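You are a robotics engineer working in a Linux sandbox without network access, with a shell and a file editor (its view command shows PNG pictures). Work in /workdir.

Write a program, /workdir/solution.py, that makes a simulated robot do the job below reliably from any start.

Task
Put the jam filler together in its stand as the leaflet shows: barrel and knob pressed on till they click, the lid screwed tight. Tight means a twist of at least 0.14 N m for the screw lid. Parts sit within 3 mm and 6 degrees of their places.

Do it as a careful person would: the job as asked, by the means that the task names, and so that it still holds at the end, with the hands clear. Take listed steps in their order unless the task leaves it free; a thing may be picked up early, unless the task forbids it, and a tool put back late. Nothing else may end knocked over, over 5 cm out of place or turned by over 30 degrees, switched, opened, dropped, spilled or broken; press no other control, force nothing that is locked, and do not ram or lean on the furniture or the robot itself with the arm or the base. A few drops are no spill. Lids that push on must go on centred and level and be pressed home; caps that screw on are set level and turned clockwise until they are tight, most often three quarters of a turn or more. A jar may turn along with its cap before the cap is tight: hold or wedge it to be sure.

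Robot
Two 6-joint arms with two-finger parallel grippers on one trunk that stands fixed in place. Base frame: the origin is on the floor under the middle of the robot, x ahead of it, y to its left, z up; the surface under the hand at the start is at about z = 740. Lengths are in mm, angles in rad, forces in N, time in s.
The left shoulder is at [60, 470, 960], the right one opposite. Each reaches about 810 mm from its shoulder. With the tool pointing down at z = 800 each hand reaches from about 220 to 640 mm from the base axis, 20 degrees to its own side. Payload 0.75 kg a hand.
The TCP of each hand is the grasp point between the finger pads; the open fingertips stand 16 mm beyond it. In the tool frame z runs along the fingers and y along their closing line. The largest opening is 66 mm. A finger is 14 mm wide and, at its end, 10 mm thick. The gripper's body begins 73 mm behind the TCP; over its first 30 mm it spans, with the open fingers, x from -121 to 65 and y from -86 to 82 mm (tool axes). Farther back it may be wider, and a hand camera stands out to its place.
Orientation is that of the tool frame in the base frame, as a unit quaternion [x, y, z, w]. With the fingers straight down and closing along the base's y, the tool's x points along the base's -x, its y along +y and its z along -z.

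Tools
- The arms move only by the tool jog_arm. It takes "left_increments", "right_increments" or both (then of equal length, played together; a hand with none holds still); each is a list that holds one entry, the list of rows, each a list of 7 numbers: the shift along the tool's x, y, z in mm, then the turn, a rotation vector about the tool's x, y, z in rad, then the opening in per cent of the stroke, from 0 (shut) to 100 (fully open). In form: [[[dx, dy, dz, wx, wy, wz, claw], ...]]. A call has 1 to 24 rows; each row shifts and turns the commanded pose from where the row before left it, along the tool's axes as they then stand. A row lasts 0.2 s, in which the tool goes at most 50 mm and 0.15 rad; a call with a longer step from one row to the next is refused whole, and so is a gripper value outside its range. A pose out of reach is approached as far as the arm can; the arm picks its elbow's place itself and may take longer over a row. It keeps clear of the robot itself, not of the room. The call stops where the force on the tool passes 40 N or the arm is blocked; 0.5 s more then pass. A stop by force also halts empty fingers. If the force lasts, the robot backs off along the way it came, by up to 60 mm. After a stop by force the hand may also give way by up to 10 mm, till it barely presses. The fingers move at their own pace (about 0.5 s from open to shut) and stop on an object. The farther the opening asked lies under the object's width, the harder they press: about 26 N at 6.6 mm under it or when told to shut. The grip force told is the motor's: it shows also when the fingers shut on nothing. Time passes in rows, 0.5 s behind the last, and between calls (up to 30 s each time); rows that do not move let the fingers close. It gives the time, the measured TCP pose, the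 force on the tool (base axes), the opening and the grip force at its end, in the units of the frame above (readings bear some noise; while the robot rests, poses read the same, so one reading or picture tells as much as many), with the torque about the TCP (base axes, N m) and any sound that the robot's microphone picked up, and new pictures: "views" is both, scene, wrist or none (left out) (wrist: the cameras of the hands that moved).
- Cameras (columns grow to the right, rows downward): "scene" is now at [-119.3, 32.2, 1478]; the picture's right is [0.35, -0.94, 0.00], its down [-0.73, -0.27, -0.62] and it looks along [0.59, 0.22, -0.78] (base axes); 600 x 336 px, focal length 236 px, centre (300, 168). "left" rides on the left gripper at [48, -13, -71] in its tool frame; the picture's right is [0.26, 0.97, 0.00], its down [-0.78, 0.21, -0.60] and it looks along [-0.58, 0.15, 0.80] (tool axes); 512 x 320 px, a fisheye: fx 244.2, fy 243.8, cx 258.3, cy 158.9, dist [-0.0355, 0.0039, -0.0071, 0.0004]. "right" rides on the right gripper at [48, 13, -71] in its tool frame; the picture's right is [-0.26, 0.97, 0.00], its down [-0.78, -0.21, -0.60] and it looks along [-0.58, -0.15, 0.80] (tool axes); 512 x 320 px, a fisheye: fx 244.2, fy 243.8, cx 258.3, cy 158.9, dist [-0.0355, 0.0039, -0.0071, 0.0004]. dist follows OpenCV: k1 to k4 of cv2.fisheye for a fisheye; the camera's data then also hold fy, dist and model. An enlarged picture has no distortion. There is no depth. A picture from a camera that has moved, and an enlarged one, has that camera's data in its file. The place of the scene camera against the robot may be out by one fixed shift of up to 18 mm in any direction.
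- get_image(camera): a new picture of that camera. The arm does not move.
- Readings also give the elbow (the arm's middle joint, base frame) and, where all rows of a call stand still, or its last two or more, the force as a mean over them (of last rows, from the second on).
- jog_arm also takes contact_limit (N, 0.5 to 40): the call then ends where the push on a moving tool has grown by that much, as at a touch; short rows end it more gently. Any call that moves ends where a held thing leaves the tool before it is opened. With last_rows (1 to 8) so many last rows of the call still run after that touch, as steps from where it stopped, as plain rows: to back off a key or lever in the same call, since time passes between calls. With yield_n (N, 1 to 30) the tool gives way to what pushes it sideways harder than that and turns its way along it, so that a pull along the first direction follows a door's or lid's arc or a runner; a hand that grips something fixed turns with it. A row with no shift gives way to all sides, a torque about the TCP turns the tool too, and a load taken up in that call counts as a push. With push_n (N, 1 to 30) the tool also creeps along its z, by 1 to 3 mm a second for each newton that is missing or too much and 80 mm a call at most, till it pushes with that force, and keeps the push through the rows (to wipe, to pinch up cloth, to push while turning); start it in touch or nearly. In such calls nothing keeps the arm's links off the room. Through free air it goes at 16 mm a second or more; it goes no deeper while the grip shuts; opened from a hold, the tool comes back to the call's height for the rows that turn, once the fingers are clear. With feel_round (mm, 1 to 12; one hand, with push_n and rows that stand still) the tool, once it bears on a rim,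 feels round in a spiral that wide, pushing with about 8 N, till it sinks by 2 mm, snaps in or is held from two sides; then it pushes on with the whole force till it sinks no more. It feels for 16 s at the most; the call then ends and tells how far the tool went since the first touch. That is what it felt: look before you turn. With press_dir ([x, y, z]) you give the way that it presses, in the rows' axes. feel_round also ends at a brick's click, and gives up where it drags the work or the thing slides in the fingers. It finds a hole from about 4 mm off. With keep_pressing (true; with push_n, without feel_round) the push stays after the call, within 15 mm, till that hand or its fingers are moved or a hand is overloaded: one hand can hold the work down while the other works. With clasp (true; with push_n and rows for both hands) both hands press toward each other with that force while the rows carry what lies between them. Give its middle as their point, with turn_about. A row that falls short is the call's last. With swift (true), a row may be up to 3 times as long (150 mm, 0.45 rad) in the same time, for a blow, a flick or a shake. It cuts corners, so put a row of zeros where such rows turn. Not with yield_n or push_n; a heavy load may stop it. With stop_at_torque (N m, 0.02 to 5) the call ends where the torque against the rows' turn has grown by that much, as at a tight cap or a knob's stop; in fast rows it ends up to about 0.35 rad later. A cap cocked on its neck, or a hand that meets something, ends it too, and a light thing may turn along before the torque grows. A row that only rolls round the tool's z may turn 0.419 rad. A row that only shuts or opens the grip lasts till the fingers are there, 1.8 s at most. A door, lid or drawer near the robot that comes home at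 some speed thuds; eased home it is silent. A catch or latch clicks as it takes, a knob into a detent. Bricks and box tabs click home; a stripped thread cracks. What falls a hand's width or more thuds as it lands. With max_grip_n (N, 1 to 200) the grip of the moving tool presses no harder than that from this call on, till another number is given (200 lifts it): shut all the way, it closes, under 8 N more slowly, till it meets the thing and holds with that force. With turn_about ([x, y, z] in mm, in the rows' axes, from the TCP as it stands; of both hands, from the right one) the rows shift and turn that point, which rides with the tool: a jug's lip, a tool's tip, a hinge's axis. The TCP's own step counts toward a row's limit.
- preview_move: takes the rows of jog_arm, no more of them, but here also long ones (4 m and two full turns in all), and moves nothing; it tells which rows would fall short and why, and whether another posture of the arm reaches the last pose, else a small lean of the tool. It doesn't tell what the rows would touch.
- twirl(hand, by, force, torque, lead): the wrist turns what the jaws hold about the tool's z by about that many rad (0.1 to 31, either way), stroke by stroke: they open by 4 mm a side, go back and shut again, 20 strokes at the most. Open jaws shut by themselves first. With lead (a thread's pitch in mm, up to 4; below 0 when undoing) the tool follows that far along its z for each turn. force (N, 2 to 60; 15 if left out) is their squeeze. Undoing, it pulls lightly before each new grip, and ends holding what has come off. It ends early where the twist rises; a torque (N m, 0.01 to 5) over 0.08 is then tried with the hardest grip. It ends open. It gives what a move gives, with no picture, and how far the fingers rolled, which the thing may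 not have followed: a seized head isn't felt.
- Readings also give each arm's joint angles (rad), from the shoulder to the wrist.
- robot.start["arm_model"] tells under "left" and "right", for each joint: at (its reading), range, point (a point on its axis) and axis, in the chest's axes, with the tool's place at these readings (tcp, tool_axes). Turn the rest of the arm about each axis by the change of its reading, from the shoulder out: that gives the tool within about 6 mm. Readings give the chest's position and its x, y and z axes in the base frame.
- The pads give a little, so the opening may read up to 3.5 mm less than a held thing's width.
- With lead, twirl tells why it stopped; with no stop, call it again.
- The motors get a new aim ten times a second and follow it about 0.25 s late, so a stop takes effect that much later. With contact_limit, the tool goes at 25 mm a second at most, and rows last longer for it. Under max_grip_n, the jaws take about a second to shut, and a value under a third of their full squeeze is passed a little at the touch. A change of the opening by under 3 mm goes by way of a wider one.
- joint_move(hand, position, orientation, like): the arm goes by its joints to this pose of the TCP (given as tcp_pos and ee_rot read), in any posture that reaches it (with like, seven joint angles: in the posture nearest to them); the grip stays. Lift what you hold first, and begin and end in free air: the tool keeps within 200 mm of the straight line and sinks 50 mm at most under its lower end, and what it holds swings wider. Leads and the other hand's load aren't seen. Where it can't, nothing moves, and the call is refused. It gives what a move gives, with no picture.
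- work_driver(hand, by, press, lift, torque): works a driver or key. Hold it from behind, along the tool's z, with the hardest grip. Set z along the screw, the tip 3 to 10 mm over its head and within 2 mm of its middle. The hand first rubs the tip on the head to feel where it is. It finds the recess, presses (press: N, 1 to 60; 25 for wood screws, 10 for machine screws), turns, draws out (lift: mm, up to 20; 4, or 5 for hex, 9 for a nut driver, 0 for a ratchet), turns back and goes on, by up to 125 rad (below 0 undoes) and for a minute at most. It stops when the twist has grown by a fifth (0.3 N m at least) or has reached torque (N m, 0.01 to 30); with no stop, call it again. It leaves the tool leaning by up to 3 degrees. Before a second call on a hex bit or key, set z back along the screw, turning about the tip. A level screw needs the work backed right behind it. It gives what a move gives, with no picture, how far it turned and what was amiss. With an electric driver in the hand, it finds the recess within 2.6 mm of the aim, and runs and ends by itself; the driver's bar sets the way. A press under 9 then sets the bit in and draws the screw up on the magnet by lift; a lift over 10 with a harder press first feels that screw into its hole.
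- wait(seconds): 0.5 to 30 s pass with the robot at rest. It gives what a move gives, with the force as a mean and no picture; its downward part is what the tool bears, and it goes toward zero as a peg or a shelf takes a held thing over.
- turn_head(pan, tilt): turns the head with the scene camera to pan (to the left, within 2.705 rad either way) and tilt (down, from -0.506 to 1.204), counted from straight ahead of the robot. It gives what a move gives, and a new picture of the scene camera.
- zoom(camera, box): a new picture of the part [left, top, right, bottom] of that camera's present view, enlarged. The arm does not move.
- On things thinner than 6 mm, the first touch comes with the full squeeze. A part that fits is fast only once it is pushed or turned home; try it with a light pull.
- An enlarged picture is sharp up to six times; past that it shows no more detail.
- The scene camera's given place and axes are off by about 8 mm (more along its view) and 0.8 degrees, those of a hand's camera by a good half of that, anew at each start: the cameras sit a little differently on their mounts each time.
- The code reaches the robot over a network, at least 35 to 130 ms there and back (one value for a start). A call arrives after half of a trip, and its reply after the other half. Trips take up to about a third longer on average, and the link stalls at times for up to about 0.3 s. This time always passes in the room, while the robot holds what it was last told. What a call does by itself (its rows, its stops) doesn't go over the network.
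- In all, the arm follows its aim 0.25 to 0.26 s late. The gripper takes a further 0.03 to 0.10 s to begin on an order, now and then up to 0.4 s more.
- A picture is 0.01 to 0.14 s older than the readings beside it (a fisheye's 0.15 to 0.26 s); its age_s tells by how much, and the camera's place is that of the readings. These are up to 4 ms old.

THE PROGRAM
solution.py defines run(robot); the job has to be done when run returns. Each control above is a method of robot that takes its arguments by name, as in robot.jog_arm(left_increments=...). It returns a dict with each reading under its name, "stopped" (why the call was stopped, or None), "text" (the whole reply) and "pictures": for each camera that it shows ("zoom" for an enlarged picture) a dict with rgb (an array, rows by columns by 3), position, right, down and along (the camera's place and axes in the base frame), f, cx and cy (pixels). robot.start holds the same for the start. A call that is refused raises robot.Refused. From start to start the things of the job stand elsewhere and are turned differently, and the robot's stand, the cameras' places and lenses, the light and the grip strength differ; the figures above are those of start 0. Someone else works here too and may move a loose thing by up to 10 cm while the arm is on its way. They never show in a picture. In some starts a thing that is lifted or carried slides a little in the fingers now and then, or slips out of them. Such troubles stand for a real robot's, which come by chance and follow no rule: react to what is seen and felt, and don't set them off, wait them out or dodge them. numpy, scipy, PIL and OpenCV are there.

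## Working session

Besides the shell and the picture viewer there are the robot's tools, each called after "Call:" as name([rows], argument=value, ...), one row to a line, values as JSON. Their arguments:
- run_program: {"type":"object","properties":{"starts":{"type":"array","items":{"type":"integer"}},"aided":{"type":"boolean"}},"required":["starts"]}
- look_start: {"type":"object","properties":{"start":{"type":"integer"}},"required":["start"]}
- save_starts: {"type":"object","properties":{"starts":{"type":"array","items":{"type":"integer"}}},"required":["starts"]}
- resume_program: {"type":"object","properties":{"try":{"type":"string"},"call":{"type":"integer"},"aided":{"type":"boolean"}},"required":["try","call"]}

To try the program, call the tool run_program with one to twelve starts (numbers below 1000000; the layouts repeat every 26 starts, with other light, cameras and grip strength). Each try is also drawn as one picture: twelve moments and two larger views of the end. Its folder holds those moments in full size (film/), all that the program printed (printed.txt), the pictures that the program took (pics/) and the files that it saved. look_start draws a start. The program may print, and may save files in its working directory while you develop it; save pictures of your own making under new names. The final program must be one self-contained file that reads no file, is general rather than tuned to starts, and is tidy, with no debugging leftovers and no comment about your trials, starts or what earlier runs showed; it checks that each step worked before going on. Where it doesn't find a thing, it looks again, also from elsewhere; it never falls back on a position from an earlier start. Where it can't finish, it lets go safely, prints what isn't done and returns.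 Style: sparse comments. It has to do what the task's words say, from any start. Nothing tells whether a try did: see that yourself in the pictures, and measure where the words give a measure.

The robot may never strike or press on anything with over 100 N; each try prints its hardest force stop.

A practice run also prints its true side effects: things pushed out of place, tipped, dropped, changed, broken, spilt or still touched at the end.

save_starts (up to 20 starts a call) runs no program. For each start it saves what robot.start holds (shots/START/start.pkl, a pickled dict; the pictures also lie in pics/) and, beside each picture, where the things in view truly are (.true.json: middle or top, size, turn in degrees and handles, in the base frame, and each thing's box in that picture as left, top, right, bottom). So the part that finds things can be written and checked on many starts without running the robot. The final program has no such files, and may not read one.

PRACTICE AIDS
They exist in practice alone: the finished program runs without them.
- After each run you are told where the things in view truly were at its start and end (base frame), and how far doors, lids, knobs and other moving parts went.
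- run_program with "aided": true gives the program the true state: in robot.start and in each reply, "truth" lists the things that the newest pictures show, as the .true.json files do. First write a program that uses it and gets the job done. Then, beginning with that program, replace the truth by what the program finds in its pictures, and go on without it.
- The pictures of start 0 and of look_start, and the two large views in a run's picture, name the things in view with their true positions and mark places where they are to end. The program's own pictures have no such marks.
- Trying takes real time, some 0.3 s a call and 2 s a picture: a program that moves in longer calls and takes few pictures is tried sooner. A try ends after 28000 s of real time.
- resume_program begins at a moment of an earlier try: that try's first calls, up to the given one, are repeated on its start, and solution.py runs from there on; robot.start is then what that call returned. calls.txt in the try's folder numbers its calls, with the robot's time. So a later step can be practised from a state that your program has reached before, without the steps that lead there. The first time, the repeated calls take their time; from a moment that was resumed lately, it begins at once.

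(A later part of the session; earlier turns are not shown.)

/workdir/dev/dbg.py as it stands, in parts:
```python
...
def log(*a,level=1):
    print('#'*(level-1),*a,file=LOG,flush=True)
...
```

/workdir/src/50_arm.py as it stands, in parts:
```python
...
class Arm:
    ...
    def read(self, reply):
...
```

```bash
cd /workdir && for s in 119 123 124 125 127; do echo "=== $s"; grep -v '^#' runs/035_start$s/log.txt | grep -nE 'NOTE|TROUBLE|REPLAN|plan |survey (nozzle|barrel|piston|lid|collar|knob)|stand\?|SEEK|sight|DONE|inspect' | tail -42 | cut -c1-170; done
```

```text
=== 119
253: sight collar 0.72 [ -6.4  24.7 -18.4] tilt 87.2 hover -4.4
254: REPLAN the collar lies otherwise than it seemed
255: plan collar: left grip 0 lean 110 cost 2.5+2.6+35.4 (array([496.1,   5.6, 753.9]), array([-0.3, -0.9,  0. ]))
256: sight first 0.17
257: sight collar 0.61 [35.5 -8.4 13.2] tilt 55.1 hover 17.2
258: REPLAN the collar lies otherwise than it seemed
259: plan collar: left grip 0 lean 40 cost 2.1+1.0+5.0 (array([374., 144., 749.]), array([0., 0., 1.]))
260: sight first 0.16
261: sight collar 0.44 [-30.9 -27.1  -6.4] tilt 94.3 hover 3.1
262: TROUBLE the collar is not where it was
266: survey knob 0.88 (array([369.5, 374.4, 760.6]), 0)
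267:   on the stand? 0.24
268: survey collar 0.64 (array([509.6, 279.4, 763.4]), 48)
269: plan collar: left grip 0 lean 30 cost 2.8+2.2+0.0 None
270: sight first 0.10
271: sight collar 0.67 [ 10.6 -16.7   3.1] tilt 81.8 hover 2.9
272: REPLAN the collar lies otherwise than it seemed
273: plan collar: left grip 0 lean 60 cost 2.8+2.8+25.4 (array([494.,  -6., 754.]), array([0., 1., 0.]))
274: sight first 0.48
275: sight collar 0.69 [  3.1 -12.2   1.2] tilt 91.0 hover 4.7
276: TROUBLE the left arm cannot follow a straight way
280: survey knob 0.87 (array([369.5, 374.4, 760.6]), 0)
281:   on the stand? 0.26
282: survey collar 0.63 (array([509.6, 279.8, 763.4]), 48)
283: plan collar: left grip 0 lean 30 cost 5.2+2.2+0.0 None
284: sight first 0.10
285: sight collar 0.74 [22.8 26.4  8.2] tilt 98.0 hover 7.9
286: REPLAN the collar lies otherwise than it seemed
287: plan collar: left grip 0 lean 60 cost 5.4+2.8+25.4 (array([494.,  -6., 754.]), array([0., 1., 0.]))
288: sight first 0.45
289: sight collar 0.69 [ -7.4  21.2 -14.1] tilt 86.8 hover -5.8
290: REPLAN the collar lies otherwise than it seemed
291: plan collar: left grip 0 lean 110 cost 2.5+2.6+35.4 (array([496.1,   5.6, 753.9]), array([-0.3, -0.9,  0. ]))
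292: sight first 0.17
293: sight collar 0.58 [ 29.  -11.4   4.9] tilt 54.4 hover 7.6
294: REPLAN the collar lies otherwise than it seemed
295: plan collar: left grip 0 lean 50 cost 3.0+2.6+5.0 (array([374., 144., 749.]), array([0., 0., 1.]))
296: sight first 0.21
297: sight collar 0.21 [-5.7  5.2 12.4] tilt 59.5 hover 19.7
298: TROUBLE the collar is not where it was
314:    before, part.pose = part.pose, self.sight(arm, part, radius)
316:  File "solution.py", line 1509, in sight
=== 123
117: survey nozzle 0.43 None
118: survey barrel 0.78 (array([305.7,   6.1, 780.1]), 0)
119: SEEK nozzle right [ 490.3 -191.6  740. ]
120:   on the stand? 0.52
121: survey nozzle 0.46 None
122: SEEK nozzle right [560. -90. 740.]
123:   on the stand? 0.62
124: survey nozzle 0.43 (array([ 420.3, -151.6,  806. ]), 0)
126: inspect nozzle 0.32 [-7.7 -1.9 -9.4] tilt 0.4
127: TROUBLE the nozzle does not sit on the stand
131: survey knob 0.89 (array([549.8,  -7.1, 751.5]), 0)
132: survey collar 0.79 (array([487.4, 129.9, 755.1]), 1)
133: survey piston 0.85 (array([416.7, 397.7, 796.7]), 1)
134: survey lid 0.79 (array([337.4, 385.4, 751.1]), 0)
135:   on the stand? 0.29
136: survey nozzle 0.44 None
137: survey barrel 0.78 (array([305.7,   6.1, 780.1]), 0)
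138: SEEK nozzle right [ 490.3 -191.6  740. ]
139:   on the stand? 0.53
140: survey nozzle 0.42 None
141: SEEK nozzle right [560. -90. 740.]
142:   on the stand? 0.63
143: survey nozzle 0.46 (array([ 420.3, -151.6,  806. ]), 0)
145: inspect nozzle 0.33 [-7.8 -2.  -9.4] tilt 0.5
146: TROUBLE the nozzle does not sit on the stand
150: survey knob 0.89 (array([549.8,  -7.1, 751.5]), 0)
151: survey collar 0.79 (array([487.4, 129.9, 755.1]), 0)
152: survey piston 0.85 (array([416.8, 397.7, 796.7]), 1)
153: survey lid 0.79 (array([337.4, 385.4, 751.1]), 0)
154:   on the stand? 0.29
155: survey nozzle 0.44 None
156: survey barrel 0.78 (array([305.7,   6.1, 780.1]), 0)
157: SEEK nozzle right [ 490.3 -191.6  740. ]
158:   on the stand? 0.53
159: survey nozzle 0.40 None
160: SEEK nozzle right [560. -90. 740.]
161:   on the stand? 0.62
162: survey nozzle 0.26 (array([ 420.3, -151.6,  806. ]), 0)
164: inspect nozzle 0.33 [-8.1 -2.  -9.2] tilt 0.6
165: TROUBLE the nozzle does not sit on the stand
181:    rise = self.inspect(arm, part)
182:  File "solution.py", line 1683, in inspect
=== 124
298: survey knob 0.89 (array([473. , -57.6, 751.6]), 0)
299:   on the stand? 0.22
300: survey collar 0.47 None
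301: SEEK collar right [ 473.2 -304.7  740. ]
302:   on the stand? 0.19
303: survey collar 0.00 None
304: SEEK collar right [ 560. -330.  740.]
305:   on the stand? 0.34
306: survey collar 0.00 None
307: SEEK collar left [ 350. -330.  740.]
308:   on the stand? 0.26
309: survey collar 0.00 None
310: SEEK collar right [560. -90. 740.]
311:   on the stand? -0.10
312: survey collar 0.00 None
313: SEEK collar right [350. -90. 740.]
314:   on the stand? 0.27
315: survey collar 0.00 None
316: SEEK collar left [560. 150. 740.]
317:   on the stand? -0.10
318: survey collar 0.00 None
319: SEEK collar left [350. 150. 740.]
320:   on the stand? -0.10
321: survey collar 0.00 None
322: SEEK collar left [560. 390. 740.]
323:   on the stand? -0.10
324: survey collar 0.00 None
325: SEEK collar right [350. 390. 740.]
326:   on the stand? -0.10
327: survey collar 0.00 None
328: TROUBLE the collar is not to be seen
332: survey knob 0.89 (array([473. , -57.6, 751.6]), 0)
333:   on the stand? 0.21
334: survey collar 0.69 (array([ 428.5, -211.5,  766.3]), 89)
335: plan collar: right grip 0 lean -110 cost 32.2+1.5+23.8 (array([386.,  30., 763.]), array([0., 1., 0.]))
336: sight first 0.29
337: sight collar 0.29 [-7.8 17.3 -1.1] tilt 89.9 hover -1.0
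338: TROUBLE the collar is not where it was
342: survey knob 0.89 (array([473. , -57.6, 751.6]), 0)
343:   on the stand? 0.21
344: survey collar 0.69 (array([ 430.5, -212.3,  766.3]), 89)
345: TROUBLE no hand can bring the collar to the stand
=== 125
124: survey lid 0.86 (array([396.3,  38. , 760.2]), 0)
125: TROUBLE no hand can bring the piston to the stand
129: survey knob 0.88 (array([598.9, 222.1, 751.5]), 0)
130: survey collar 0.82 (array([297.6, 111.5, 746.1]), 0)
131:   on the stand? 0.18
132: survey piston 0.67 (array([584. , -53.6, 765.9]), 83)
133: survey lid 0.86 (array([396.3,  38. , 760.2]), 0)
134: TROUBLE no hand can bring the piston to the stand
138: survey knob 0.88 (array([598.9, 222.1, 751.5]), 0)
139: survey collar 0.83 (array([297.6, 111.5, 746.1]), 0)
140:   on the stand? 0.17
141: survey piston 0.66 (array([597.4, -56. , 752.3]), 99)
142: survey lid 0.86 (array([396.3,  38. , 760.2]), 0)
143: TROUBLE no hand can bring the piston to the stand
147: survey knob 0.88 (array([598.9, 222.1, 751.5]), 0)
148: survey collar 0.82 (array([297.6, 111.5, 746.1]), 0)
149:   on the stand? 0.17
150: survey piston 0.57 (array([ 656.3, -138.2,  762.6]), 87)
151: survey lid 0.86 (array([396.3,  38. , 760.2]), 0)
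152: TROUBLE no hand can bring the piston to the stand
156: survey knob 0.88 (array([598.9, 222.1, 751.5]), 0)
157: survey collar 0.83 (array([297.6, 111.5, 746.1]), 0)
158:   on the stand? 0.17
159: survey piston 0.53 (array([584. , -53.6, 765.9]), 83)
160: survey lid 0.86 (array([396.3,  38. , 760.2]), 0)
161: TROUBLE no hand can bring the piston to the stand
165: survey knob 0.88 (array([598.9, 222.1, 751.5]), 0)
166: survey collar 0.82 (array([297.6, 111.5, 746.1]), 0)
167:   on the stand? 0.17
168: survey piston 0.47 None
169: survey lid 0.86 (array([396.3,  38. , 760.2]), 0)
170: SEEK piston right [ 589.4 -240.2  740. ]
171:   on the stand? 0.64
172: survey piston 0.00 (array([ 519.4, -200.2,  903.5]), 0)
175: inspect piston 0.12 [-4.1 -0.4  7.8] tilt 0.6
176: TROUBLE the piston does not sit on the stand
180: survey knob 0.87 (array([598.9, 222.1, 751.5]), 0)
181: survey collar 0.83 (array([297.6, 111.5, 746.1]), 0)
182:   on the stand? 0.17
183: survey piston 0.79 (array([597.4, -55.9, 752.3]), 99)
184: survey lid 0.86 (array([396.3,  38. , 760.2]), 0)
185: TROUBLE no hand can bring the piston to the stand
=== 127
158: survey knob 0.91 (array([478.1, 193.8, 760.5]), 0)
159: survey collar 0.82 (array([296.9, 328.7, 746. ]), 0)
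160:   on the stand? 0.23
161: survey piston 0.36 None
162: survey lid 0.89 (array([392.9, 309.7, 760.2]), 0)
163: SEEK piston right [ 430.2 -224.5  740. ]
164:   on the stand? 0.80
165: survey piston 0.00 (array([ 360.2, -184.5,  903.5]), 0)
168: inspect piston 0.18 [-2.4 -3.7  1.1] tilt 2.3
169: TROUBLE the piston does not sit on the stand
173: survey knob 0.92 (array([478. , 193.8, 760.5]), 0)
174: survey collar 0.82 (array([296.9, 328.7, 746. ]), 0)
175:   on the stand? 0.23
176: survey piston 0.37 None
177: survey lid 0.89 (array([392.9, 309.7, 760.2]), 0)
178: SEEK piston right [ 430.3 -224.5  740. ]
179:   on the stand? 0.80
180: survey piston 0.00 (array([ 360.3, -184.5,  903.5]), 0)
183: inspect piston 0.18 [-2.5 -3.5  0.8] tilt 2.8
184: TROUBLE the piston does not sit on the stand
188: survey knob 0.92 (array([478. , 193.8, 760.5]), 0)
189: survey collar 0.82 (array([296.9, 328.7, 746. ]), 0)
190:   on the stand? 0.23
191: survey piston 0.37 None
192: survey lid 0.89 (array([392.9, 309.7, 760.2]), 1)
193: SEEK piston right [ 430.3 -224.5  740. ]
194:   on the stand? 0.79
195: survey piston 0.00 (array([ 360.3, -184.5,  903.5]), 0)
198: inspect piston 0.19 [-1.4 -2.5  1.8] tilt 2.9
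199: TROUBLE the piston does not sit on the stand
203: survey knob 0.91 (array([478. , 193.8, 760.5]), 0)
204: survey collar 0.82 (array([296.9, 328.7, 746. ]), 0)
205:   on the stand? 0.23
206: survey piston 0.37 None
207: survey lid 0.89 (array([392.9, 309.7, 760.2]), 0)
208: SEEK piston right [ 430.3 -224.5  740. ]
209:   on the stand? 0.76
210: survey piston 0.00 (array([ 360.3, -184.5,  903.5]), 0)
213: inspect piston 0.18 [-2.5 -3.7  0.4] tilt 2.3
214: TROUBLE the piston does not sit on the stand
230:    rise = self.inspect(arm, part)
231:  File "solution.py", line 1683, in inspect
```

```bash
cd /workdir && cat dev/raw.py; grep -nE 'NOTE|TROUBLE|REPLAN|plan |survey (collar|stand)|\[s[0-9]+\]|sight|SEEK' runs/035_start119/log.txt | sed -n '/NOTE drop collar/,$p' | head -90 | cut -c1-170; ls runs/035_start119 | tr '\n' ' ' | cut -c1-1500
```

```text
import sys,glob,pickle,numpy as np
from PIL import Image, ImageDraw
# raw.py size cols run_start:n ...   (suffix 'o' = with overlay)
size=int(sys.argv[1]); nc=int(sys.argv[2]); ims=[]; d=None
for a in sys.argv[3:]:
    if ':' in a: r,a=a.split(':'); d=glob.glob('/workdir/runs/'+r.replace('_','_start'))[0]
    if a.endswith('o'): im=Image.open(f'{d}/s{int(a[:-1]):03d}.jpg')
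    else:
        im=Image.fromarray(pickle.load(open(f'{d}/s{int(a):03d}.pkl','rb'))[0]['rgb'].astype(np.uint8))
    im=im.resize((size,int(size*im.height/im.width)),Image.LANCZOS)
    if not a.endswith('o'): ImageDraw.Draw(im).text((3,3),a,fill=(255,255,0))
    ims.append(im)
h=max(i.height for i in ims); W=Image.new('RGB',(size*nc,h*((len(ims)+nc-1)//nc)))
for k,i in enumerate(ims): W.paste(i,(size*(k%nc),h*(k//nc)))
W.save('/tmp/a.png')
382: NOTE drop collar [349.4  -6.9 999.5]
384: TROUBLE the collar is not properly between the fingers
387: survey stand 0.69 [379.6  19.3 737.2]
390: survey collar 0.85 (array([357.7,  10.2, 758.4]), 0)
391:#    [s65]
392: plan collar: right grip 0 lean 60 cost 28.2+1.4+24.3 (array([ 356.8, -129. ,  754. ]), array([ 0.9, -0.5,  0. ]))
393: sight collar 0.91 [0.1 0.4 2.4] tilt 0.7 hover 2.3
394:#    [s66]
397: sight first 0.61
398: sight collar 0.61 [ 0.1  0.1 -0.1] tilt 1.6 hover 1.9
399:#    [s67]
403: TROUBLE the collar is not properly between the fingers
406: survey stand 0.65 [365.8  12.4 736.6]
409: survey collar 0.86 (array([349.2, -12.3, 766.4]), 89)
410:#    [s68]
411: TROUBLE no hand can bring the collar to the stand
414: survey stand 0.65 [365.8  12.4 736.6]
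417: survey collar 0.65 (array([349.2, -12.3, 766.4]), 89)
418:#    [s69]
419: TROUBLE no hand can bring the collar to the stand
422: survey stand 0.65 [365.8  12.4 736.6]
425: survey collar 0.58 (array([608. , -71.4, 754.1]), 44)
426:#    [s70]
427: plan collar: right grip 0 lean 80 cost 3.1+0.6+25.1 (array([ 362., -126.,  754.]), array([ 0., -1.,  0.]))
428: sight first 0.45
429: sight collar 0.45 [ 29.5 -13.5 -12.2] tilt 44.6 hover -12.2
430:#    [s71]
438: sight first 0.19
439: sight collar 0.54 [-25.4  -0.5  10.8] tilt 28.2 hover 0.8
440:#    [s72]
441: REPLAN the collar lies otherwise than it seemed
442: plan collar: right grip 0 lean 80 cost 4.1+0.6+25.1 (array([ 362., -126.,  754.]), array([ 0., -1.,  0.]))
443: sight first 0.53
444: sight collar 0.53 [-39.1  12.6  25.3] tilt 25.7 hover 26.5
445:#    [s73]
448: sight first 0.44
449: sight collar 0.44 [-8.7  8.9 -0.2] tilt 23.3 hover 26.7
450:#    [s74]
451: TROUBLE the collar is not where it was
454: survey stand 0.65 [365.8  12.4 736.6]
457: survey collar 0.66 (array([509.6, 280.2, 763.4]), 48)
458:#    [s75]
459: plan collar: left grip 0 lean 30 cost 2.8+2.2+0.0 None
460: sight first 0.10
461: sight collar 0.73 [21.7 23.6 13.8] tilt 98.2 hover 13.6
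462:#    [s76]
463: REPLAN the collar lies otherwise than it seemed
464: plan collar: left grip 0 lean 60 cost 2.9+2.8+25.4 (array([494.,  -6., 754.]), array([0., 1., 0.]))
465: sight first 0.45
466: sight collar 0.72 [ -6.4  24.7 -18.4] tilt 87.2 hover -4.4
467:#    [s77]
468: REPLAN the collar lies otherwise than it seemed
469: plan collar: left grip 0 lean 110 cost 2.5+2.6+35.4 (array([496.1,   5.6, 753.9]), array([-0.3, -0.9,  0. ]))
470: sight first 0.17
471: sight collar 0.61 [35.5 -8.4 13.2] tilt 55.1 hover 17.2
472:#    [s78]
473: REPLAN the collar lies otherwise than it seemed
474: plan collar: left grip 0 lean 40 cost 2.1+1.0+5.0 (array([374., 144., 749.]), array([0., 0., 1.]))
475: sight first 0.16
476: sight collar 0.44 [-30.9 -27.1  -6.4] tilt 94.3 hover 3.1
477:#    [s79]
478: TROUBLE the collar is not where it was
481: survey stand 0.65 [365.8  12.4 736.6]
484: survey collar 0.64 (array([509.6, 279.4, 763.4]), 48)
485:#    [s80]
486: plan collar: left grip 0 lean 30 cost 2.8+2.2+0.0 None
487: sight first 0.10
488: sight collar 0.67 [ 10.6 -16.7   3.1] tilt 81.8 hover 2.9
489:#    [s81]
490: REPLAN the collar lies otherwise than it seemed
491: plan collar: left grip 0 lean 60 cost 2.8+2.8+25.4 (array([494.,  -6., 754.]), array([0., 1., 0.]))
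492: sight first 0.48
493: sight collar 0.69 [  3.1 -12.2   1.2] tilt 91.0 hover 4.7
494:#    [s82]
495: TROUBLE the left arm cannot follow a straight way
498: survey stand 0.64 [365.8  12.4 736.6]
501: survey collar 0.63 (array([509.6, 279.8, 763.4]), 48)
502:#    [s83]
503: plan collar: left grip 0 lean 30 cost 5.2+2.2+0.0 None
504: sight first 0.10
505: sight collar 0.74 [22.8 26.4  8.2] tilt 98.0 hover 7.9
506:#    [s84]
507: REPLAN the collar lies otherwise than it seemed
508: plan collar: left grip 0 lean 60 cost 5.4+2.8+25.4 (array([494.,  -6., 754.]), array([0., 1., 0.]))
509: sight first 0.45
510: sight collar 0.69 [ -7.4  21.2 -14.1] tilt 86.8 hover -5.8
511:#    [s85]
512: REPLAN the collar lies otherwise than it seemed
513: plan collar: left grip 0 lean 110 cost 2.5+2.6+35.4 (array([496.1,   5.6, 753.9]), array([-0.3, -0.9,  0. ]))
514: sight first 0.17
calls.txt cp059_calibrated.pkl cp089_nozzle_lowered.pkl cp094_nozzle.pkl cp113_trouble.pkl cp151_barrel_lowered.pkl cp159_barrel.pkl cp176_trouble.pkl cp236_piston_lowered.pkl cp241_piston.pkl cp260_trouble.pkl cp314_lid_lowered.pkl cp319_lid.pkl cp435_trouble.pkl cp460_trouble.pkl cp473_trouble.pkl cp482_trouble.pkl cp513_trouble.pkl cp550_trouble.pkl cp573_trouble.pkl cp609_trouble.pkl film film.png log.txt pics printed.txt s001.jpg s001.pkl s002.jpg s002.pkl s003.jpg s003.pkl s004.jpg s004.pkl s005.jpg s005.pkl s006.jpg s006.pkl s007.jpg s007.pkl s008.jpg s008.pkl s009.jpg s009.pkl s010.jpg s010.pkl s011.jpg s011.pkl s012.jpg s012.pkl s013.jpg s013.pkl s014.jpg s014.pkl s015.jpg s015.pkl s016.jpg s016.pkl s017.jpg s017.pkl s018.jpg s018.pkl s019.jpg s019.pkl s020.jpg s020.pkl s021.jpg s021.pkl s022.jpg s022.pkl s023.jpg s023.pkl s024.jpg s024.pkl s025.jpg s025.pkl s026.jpg s026.pkl s027.jpg s027.pkl s028.jpg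 s028.pkl s029.jpg s029.pkl s030.jpg s030.pkl s031.jpg s031.pkl s032.jpg s032.pkl s033.jpg s033.pkl s034.jpg s034.pkl s035.jpg s035.pkl s036.jpg s036.pkl s037.jpg s037.pkl s038.jpg s038.pkl s039.jpg s039.pkl s040.jpg s040.pkl s041.jpg s041.pkl s042.jpg s042.pkl s043.jpg s043.pkl s044.jpg s044.pkl s045.jpg s045.pkl s046.jpg s046.pkl s047.jpg s047.pkl s048.jpg s048.pkl s049.jpg s049.pkl s050.jpg s050.pkl s051.jpg s051.pkl s052.jpg s052.pkl s053.jpg s053.pkl s054.jpg s054.pkl s055.jpg s055.pkl s056.jpg s056.pkl s057.jpg s057.pkl s058.jpg s058.pkl s059.jpg s059.pkl s060.jpg
```

```bash
cd /workdir && python3 dev/raw.py 500 3 035_119:66o 67o 71o 72o 76o 77o && cp /tmp/a.png /tmp/b.png && python3 dev/raw.py 1500 1 035_119:68o
```

```text
(no output)
```

View /tmp/b.png

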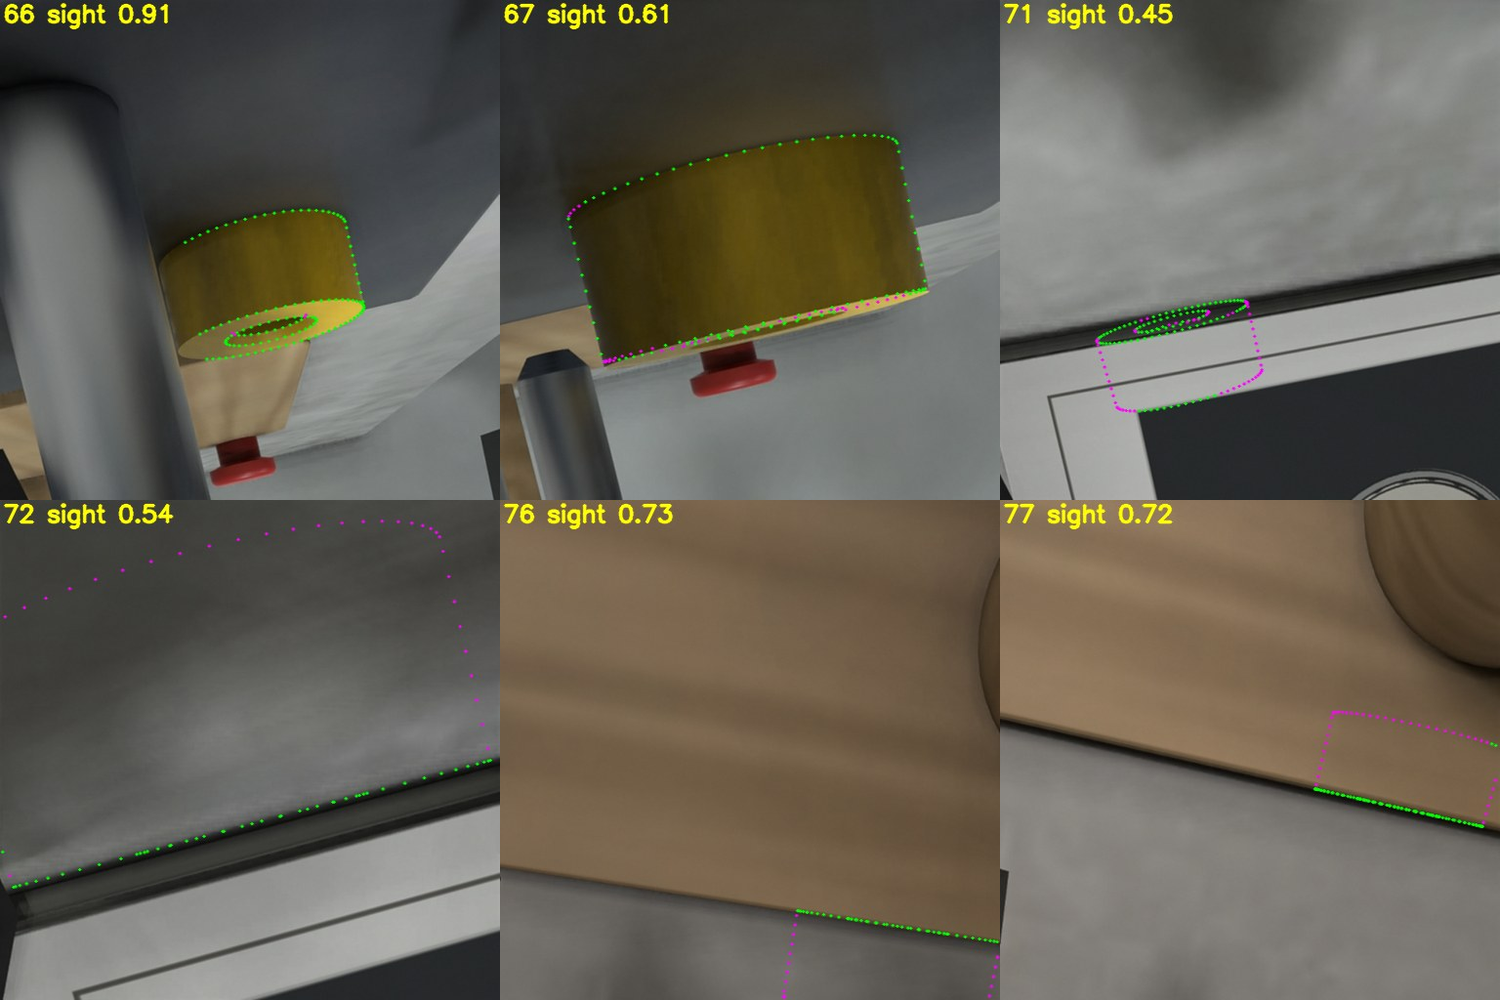

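View /tmp/a.png

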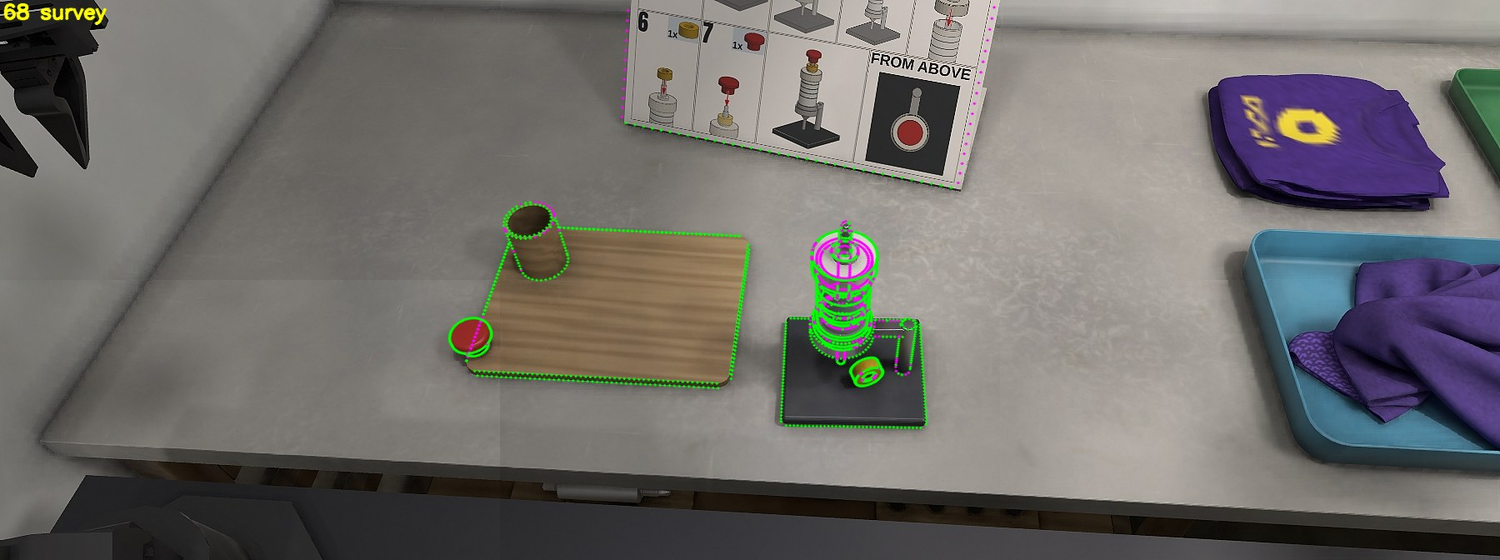

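```bash
cd /workdir && for s in 123 124 125; do echo == $s; grep -nE 'NOTE|TROUBLE|REPLAN|plan |survey (nozzle|collar|piston)|\[s[0-9]+\]|sight|SEEK' runs/035_start$s/log.txt | awk '/NOTE drop/{n++} n>0' | cut -c1-150 > /tmp/l$s; done; head -24 /tmp/l123; echo; sed -n '/NOTE drop collar/,$p' /tmp/l124 | head -30; echo; sed -n '/NOTE drop piston/,$p' /tmp/l125 | head -12
```

```text
== 123
== 124
== 125
51: NOTE drop nozzle [462.  -31.5 877.5]
53: TROUBLE the nozzle is not properly between the fingers
58: survey collar 0.79 (array([487.4, 129.9, 755.1]), 1)
59: survey piston 0.84 (array([416.8, 397.7, 796.7]), 1)
62: survey nozzle 0.43 None
65:#    [s16]
66: SEEK nozzle right [ 490.2 -191.6  740. ]
68: survey nozzle 0.46 (array([ 425.9, -153.2,  810.2]), 31)
69:#    [s17]
70: plan nozzle: right grip 0 lean 20 cost 5.6+3.1+0.0 None
71: sight first 0.33
72: sight nozzle 0.33 [ 3.1 15.1 -8.1] tilt 26.4 hover 11.8
73:#    [s18]
74: TROUBLE the nozzle is not where it was
79: survey collar 0.79 (array([487.4, 129.9, 755.1]), 0)
80: survey piston 0.84 (array([416.7, 397.7, 796.7]), 1)
83: survey nozzle 0.44 None
86:#    [s19]
87: SEEK nozzle right [ 490.2 -191.6  740. ]
89: survey nozzle 0.46 None
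90:#    [s20]
91: SEEK nozzle right [560. -90. 740.]
93: survey nozzle 0.37 (array([ 420.2, -151.6,  806. ]), 0)
94:#    [s21]

537: NOTE drop collar [548.7 259.3 920.4]
539: TROUBLE the collar is not properly between the fingers
545: survey collar 0.98 (array([ 433.4, -213.4,  766.3]), 90)
546:#    [s83]
547: TROUBLE no hand can bring the collar to the stand
553: survey collar 0.74 (array([ 427.1, -210.9,  766.3]), 90)
554:#    [s84]
555: plan collar: right grip 1 lean -120 cost 25.9+2.1+23.8 (array([386.,  30., 763.]), array([0., 1., 0.]))
556: sight first 0.40
557: sight collar 0.40 [10.2 29.4 14.3] tilt 89.1 hover 14.4
558:#    [s85]
559: TROUBLE the collar is not where it was
565: survey collar 0.67 (array([637.7, 260.8, 754.3]), 47)
566:#    [s86]
567: plan collar: left grip 0 lean -20 cost 4.0+1.1+4.9 (array([314., -24., 740.]), array([0., 0., 1.]))
568: sight first 0.34
569: sight collar 0.34 [10.2  0.3 -6. ] tilt 42.6 hover -5.5
570:#    [s87]
571: TROUBLE the collar is not where it was
577: survey collar 0.54 (array([ 431.6, -212.7,  766.3]), 90)
578:#    [s88]
579: TROUBLE no hand can bring the collar to the stand
585: survey collar 0.47 None
586:#    [s89]
587: SEEK collar right [ 473.2 -304.7  740. ]
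589: survey collar 0.00 None
590:#    [s90]
591: SEEK collar right [ 560. -330.  740.]
593: survey collar 0.00 None
594:#    [s91]

231: NOTE drop piston [ 556.9 -119.1  965.1]
233: TROUBLE the piston is not properly between the fingers
238: survey collar 0.82 (array([297.6, 111.5, 746.1]), 0)
240: survey piston 0.79 (array([597.4, -55.9, 752.3]), 99)
242:#    [s44]
243: TROUBLE no hand can bring the piston to the stand
248: survey collar 0.82 (array([297.6, 111.5, 746.1]), 0)
250: survey piston 0.67 (array([584. , -53.6, 765.9]), 83)
252:#    [s45]
253: TROUBLE no hand can bring the piston to the stand
258: survey collar 0.83 (array([297.6, 111.5, 746.1]), 0)
260: survey piston 0.66 (array([597.4, -56. , 752.3]), 99)
```

```bash
cd /workdir && python3 dev/raw.py 1300 1 035_123:16o 035_124:83o 035_125:44o
```

```text
(no output)
```

View /tmp/a.png

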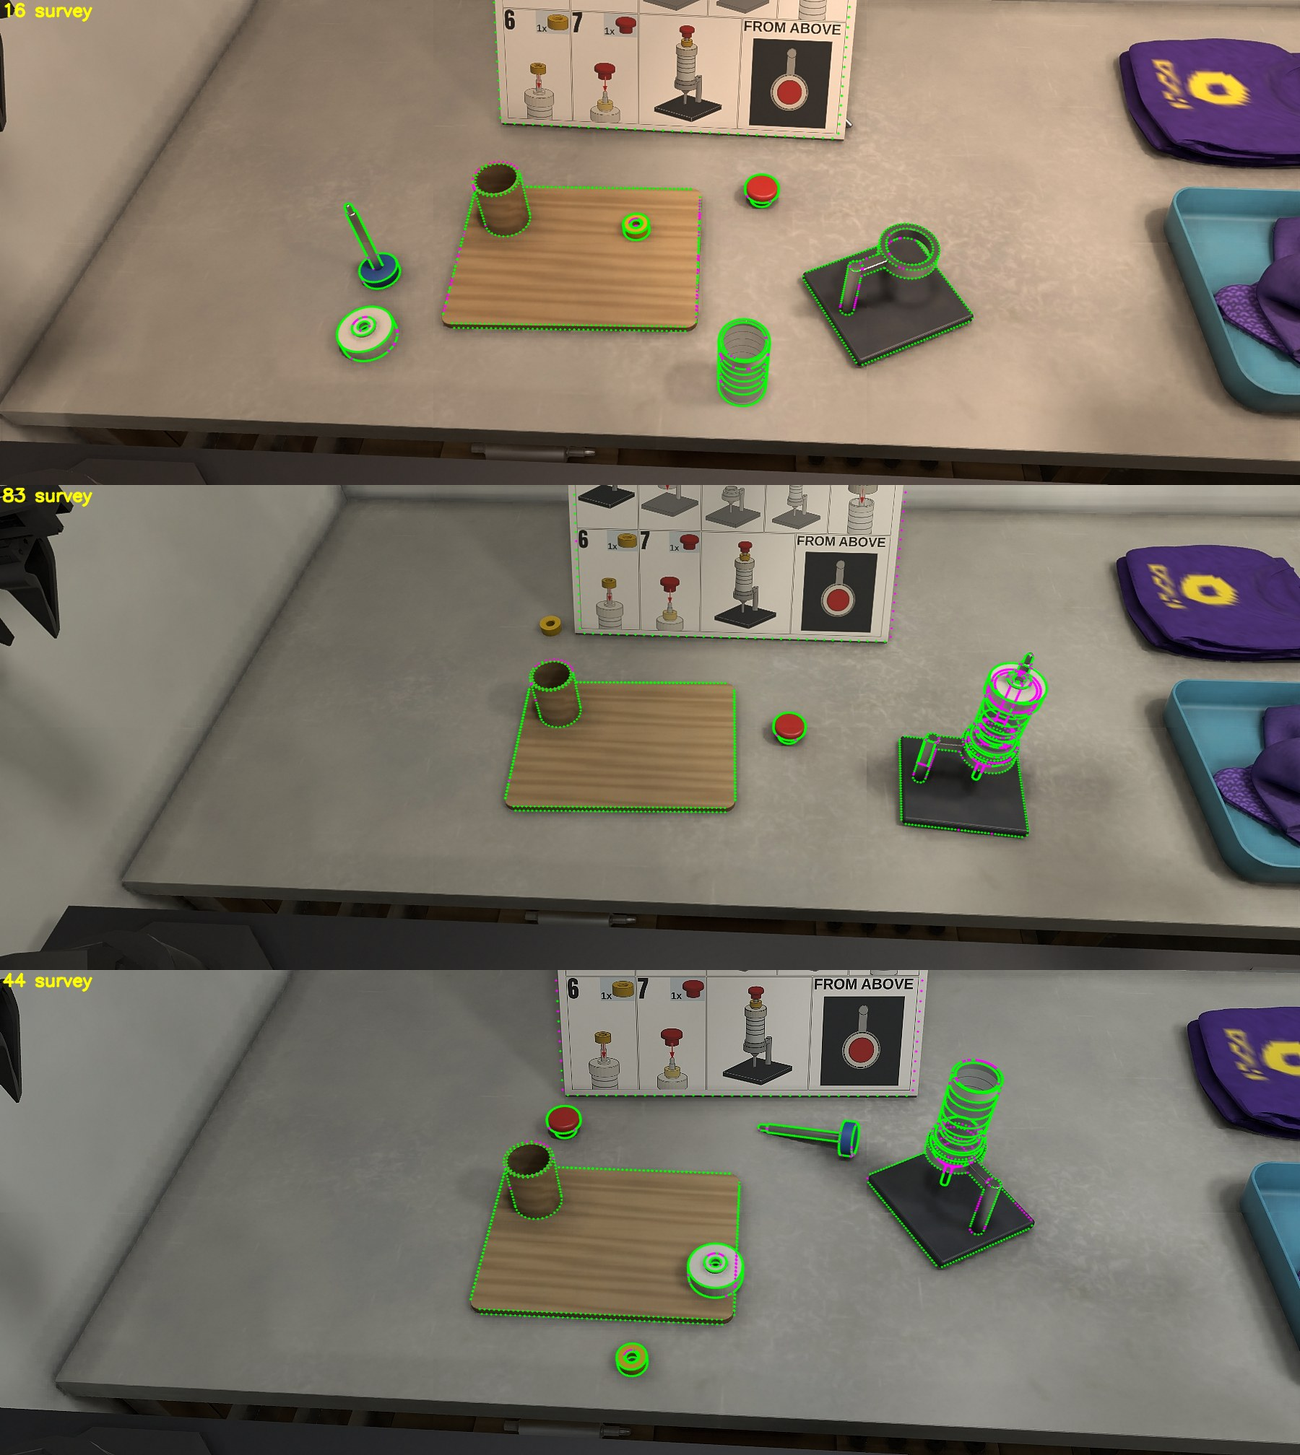

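```bash
cd /workdir && cat > /tmp/sl.py <<'E'
import glob,re,sys
for d in sorted(glob.glob('/workdir/runs/0[23]*')):
    try: L=open(d+'/log.txt').read().split('\n')
    except: continue
    if any('NOTE drop' in l for l in L): continue
    for i,l in enumerate(L):
        m=re.match(r' TROUBLE the (\w+) is not properly',l)
        if m:
            n=m.group(1)
            pre=[x for x in L[:i] if x.startswith(' survey '+n)][-1:]
            pl=[x for x in L[:i] if x.startswith(' plan ')][-1:]
            back=[x[:28] for x in L[max(0,i-40):i] if not x.startswith('#')][-3:]
            post=[x for x in L[i:] if x.startswith(' survey '+n)][:1]
            print(d[-12:],pre[0][8:] if pre else None,'|',pl[0][5:45] if pl else '',back,'->',post[0][8:] if post else None)
E
python3 /tmp/sl.py; grep -n "" runs/034_start108/calls.txt | sed -n 60,82p | cut -c1-200
```

```text
s/024_start0 barrel 0.68 (array([357.7, 169.2, 762.9]), 90) |  barrel: left grip 0 lean 60 cost 2.3+2. [' sight barrel 0.78 [ 0.9  5.', ' sight barrel 0.83 [-0.1  0.', ' gripped 0.0 force 19.1'] -> barrel 0.64 (array([339. , 168.7, 764.7]), 87)
/024_start12 nozzle 0.72 (array([331. , -40.7, 758. ]), 68) |  nozzle: right grip 0 lean 40 cost 1.4+3 [' sight nozzle 0.69 [13.1  0.', ' sight nozzle 0.70 [-0.2 -0.', ' gripped 0.0 force 25.2'] -> nozzle 0.72 (array([331. , -40.7, 758. ]), 68)
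/024_start12 nozzle 0.72 (array([331. , -40.7, 758. ]), 68) |  nozzle: right grip 0 lean 40 cost 1.4+3 [' sight nozzle 0.69 [12.9  0.', ' sight nozzle 0.70 [-0.   0.', ' gripped 0.1 force 26.3'] -> nozzle 0.73 (array([331. , -40.7, 758. ]), 68)
/024_start12 nozzle 0.73 (array([331. , -40.7, 758. ]), 68) |  nozzle: right grip 0 lean 40 cost 1.4+3 [' sight nozzle 0.69 [12.9  0.', ' sight nozzle 0.70 [0.1 0.  ', ' gripped 0.0 force 25.6'] -> nozzle 0.72 (array([331. , -40.7, 758. ]), 68)
/024_start12 nozzle 0.72 (array([331. , -40.7, 758. ]), 68) |  nozzle: right grip 0 lean 40 cost 1.4+3 [' sight nozzle 0.69 [12.9  0.', ' sight nozzle 0.70 [0.1 0.2 ', ' gripped 0.0 force 25.7'] -> None
/024_start13 collar 0.82 (array([555.6, 158.3, 746.3]), 1) |  collar: right grip 0 lean 10 cost 0.0+1 [' sight collar 0.87 [ 0.4 -0.', ' gripped 26.5 force 20.3', ' HEARD thud'] -> collar 0.80 (array([ 357.4, -158.2,  758.6]), 1)
/024_start18 nozzle 0.72 (array([557.6, 237.8, 781. ]), 0) |  nozzle: right grip 0 lean 40 cost 1.6+3 [' sight nozzle 0.74 [11.1 -2.', ' sight nozzle 0.73 [ 0.2 -0.', ' gripped 0.2 force 21.9'] -> nozzle 0.72 (array([327.6,  34.5, 757.9]), 69)
/024_start18 nozzle 0.72 (array([327.6,  34.5, 757.9]), 69) |  nozzle: right grip 0 lean 40 cost 1.5+3 [' sight nozzle 0.69 [ 9.1  1.', ' sight nozzle 0.69 [-0.   0.', ' gripped 0.0 force 21.8'] -> nozzle 0.72 (array([327.6,  34.5, 757.9]), 69)
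/024_start18 nozzle 0.72 (array([327.6,  34.5, 757.9]), 69) |  nozzle: right grip 0 lean 40 cost 1.5+3 [' sight nozzle 0.69 [ 9.   1.', ' sight nozzle 0.69 [-0.   0.', ' gripped 0.2 force 21.1'] -> nozzle 0.72 (array([327.6,  34.5, 757.9]), 69)
/024_start18 nozzle 0.72 (array([327.6,  34.5, 757.9]), 69) |  nozzle: right grip 0 lean 40 cost 1.5+3 [' sight nozzle 0.68 [ 9.1  1.', ' sight nozzle 0.69 [ 0.1  0.', ' gripped 0.0 force 21.5'] -> nozzle 0.72 (array([327.6,  34.5, 757.9]), 69)
/024_start18 nozzle 0.72 (array([327.6,  34.5, 757.9]), 69) |  nozzle: right grip 0 lean 40 cost 1.5+3 [' sight nozzle 0.70 [ 8.9  1.', ' sight nozzle 0.69 [ 0.3 -0.', ' gripped 0.0 force 19.8'] -> None
s/024_start5 nozzle 0.75 (array([500.4, 156.8, 790. ]), 0) |  nozzle: right grip 0 lean 40 cost 1.7+3 [' sight nozzle 0.67 [ 6.4  3.', ' sight nozzle 0.74 [ 0.   0.', ' gripped 0.1 force 16.7'] -> nozzle 0.72 (array([360.1,  39.2, 757.8]), 69)
s/024_start5 nozzle 0.72 (array([360.1,  39.2, 757.8]), 69) |  nozzle: right grip 0 lean 40 cost 1.6+3 [' sight nozzle 0.70 [ 8.4 -0.', ' sight nozzle 0.76 [-0.4  0.', ' gripped 0.2 force 14.5'] -> nozzle 0.73 (array([360. ,  39.2, 757.8]), 69)
s/024_start5 nozzle 0.73 (array([360. ,  39.2, 757.8]), 69) |  nozzle: right grip 0 lean 40 cost 1.6+3 [' sight nozzle 0.69 [ 8.4 -0.', ' sight nozzle 0.75 [-0.2  0.', ' gripped 0.1 force 16.3'] -> nozzle 0.73 (array([360. ,  39.2, 757.8]), 69)
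s/024_start5 nozzle 0.73 (array([360. ,  39.2, 757.8]), 69) |  nozzle: right grip 0 lean 40 cost 1.6+3 [' sight nozzle 0.69 [ 8.5 -0.', ' sight nozzle 0.76 [-0.2  0.', ' gripped 0.1 force 16.5'] -> nozzle 0.73 (array([360.1,  39.2, 757.8]), 69)
s/024_start5 nozzle 0.73 (array([360.1,  39.2, 757.8]), 69) |  nozzle: right grip 0 lean 40 cost 1.6+3 [' sight nozzle 0.70 [ 8.4 -0.', ' sight nozzle 0.76 [-0.5  0.', ' gripped 0.1 force 16.8'] -> None
/029_start18 barrel 0.80 (array([380.9, 159.1, 789.1]), 0) |  barrel: left grip 0 lean 0 cost 0.0+0.0 [' sight barrel 0.81 [ 0.4  1.', ' sight barrel 0.84 [-0.2  0.', ' gripped 44.4 force 27.6'] -> barrel 0.78 (array([376.7, 151.6, 789.1]), 0)
034_start105 collar 0.79 (array([382.5, 444.3, 746.2]), 1) |  collar: left grip 0 lean 0 cost 0.1+0.1 [' sight collar 0.92 [-4.2  2.', ' sight collar 0.87 [-0.   0.', ' gripped 26.5 force 28.2'] -> collar 0.82 (array([348.9,  52.9, 746.1]), 1)
60:60 91.8 s zoom
61:61 95.7 s jog_arm
62:62 96.5 s jog_arm
63:63 97.5 s wait
64:64 97.6 s zoom
65:65 100.0 s jog_arm
66:66 100.8 s jog_arm
67:67 101.6 s jog_arm
68:68 102.4 s jog_arm
69:69 103.8 s jog_arm
70:70 105.0 s jog_arm
71:71 106.0 s joint_move
72:72 108.2 s joint_move
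73:73 109.8 s wait
74:74 111.3 s wait
75:75 112.3 s jog_arm
76:76 113.3 s joint_move
77:77 115.3 s joint_move
78:78 116.5 s turn_head
79:79 116.6 s zoom
80:80 116.6 s zoom
81:81 116.7 s zoom
82:82 116.8 s zoom
```

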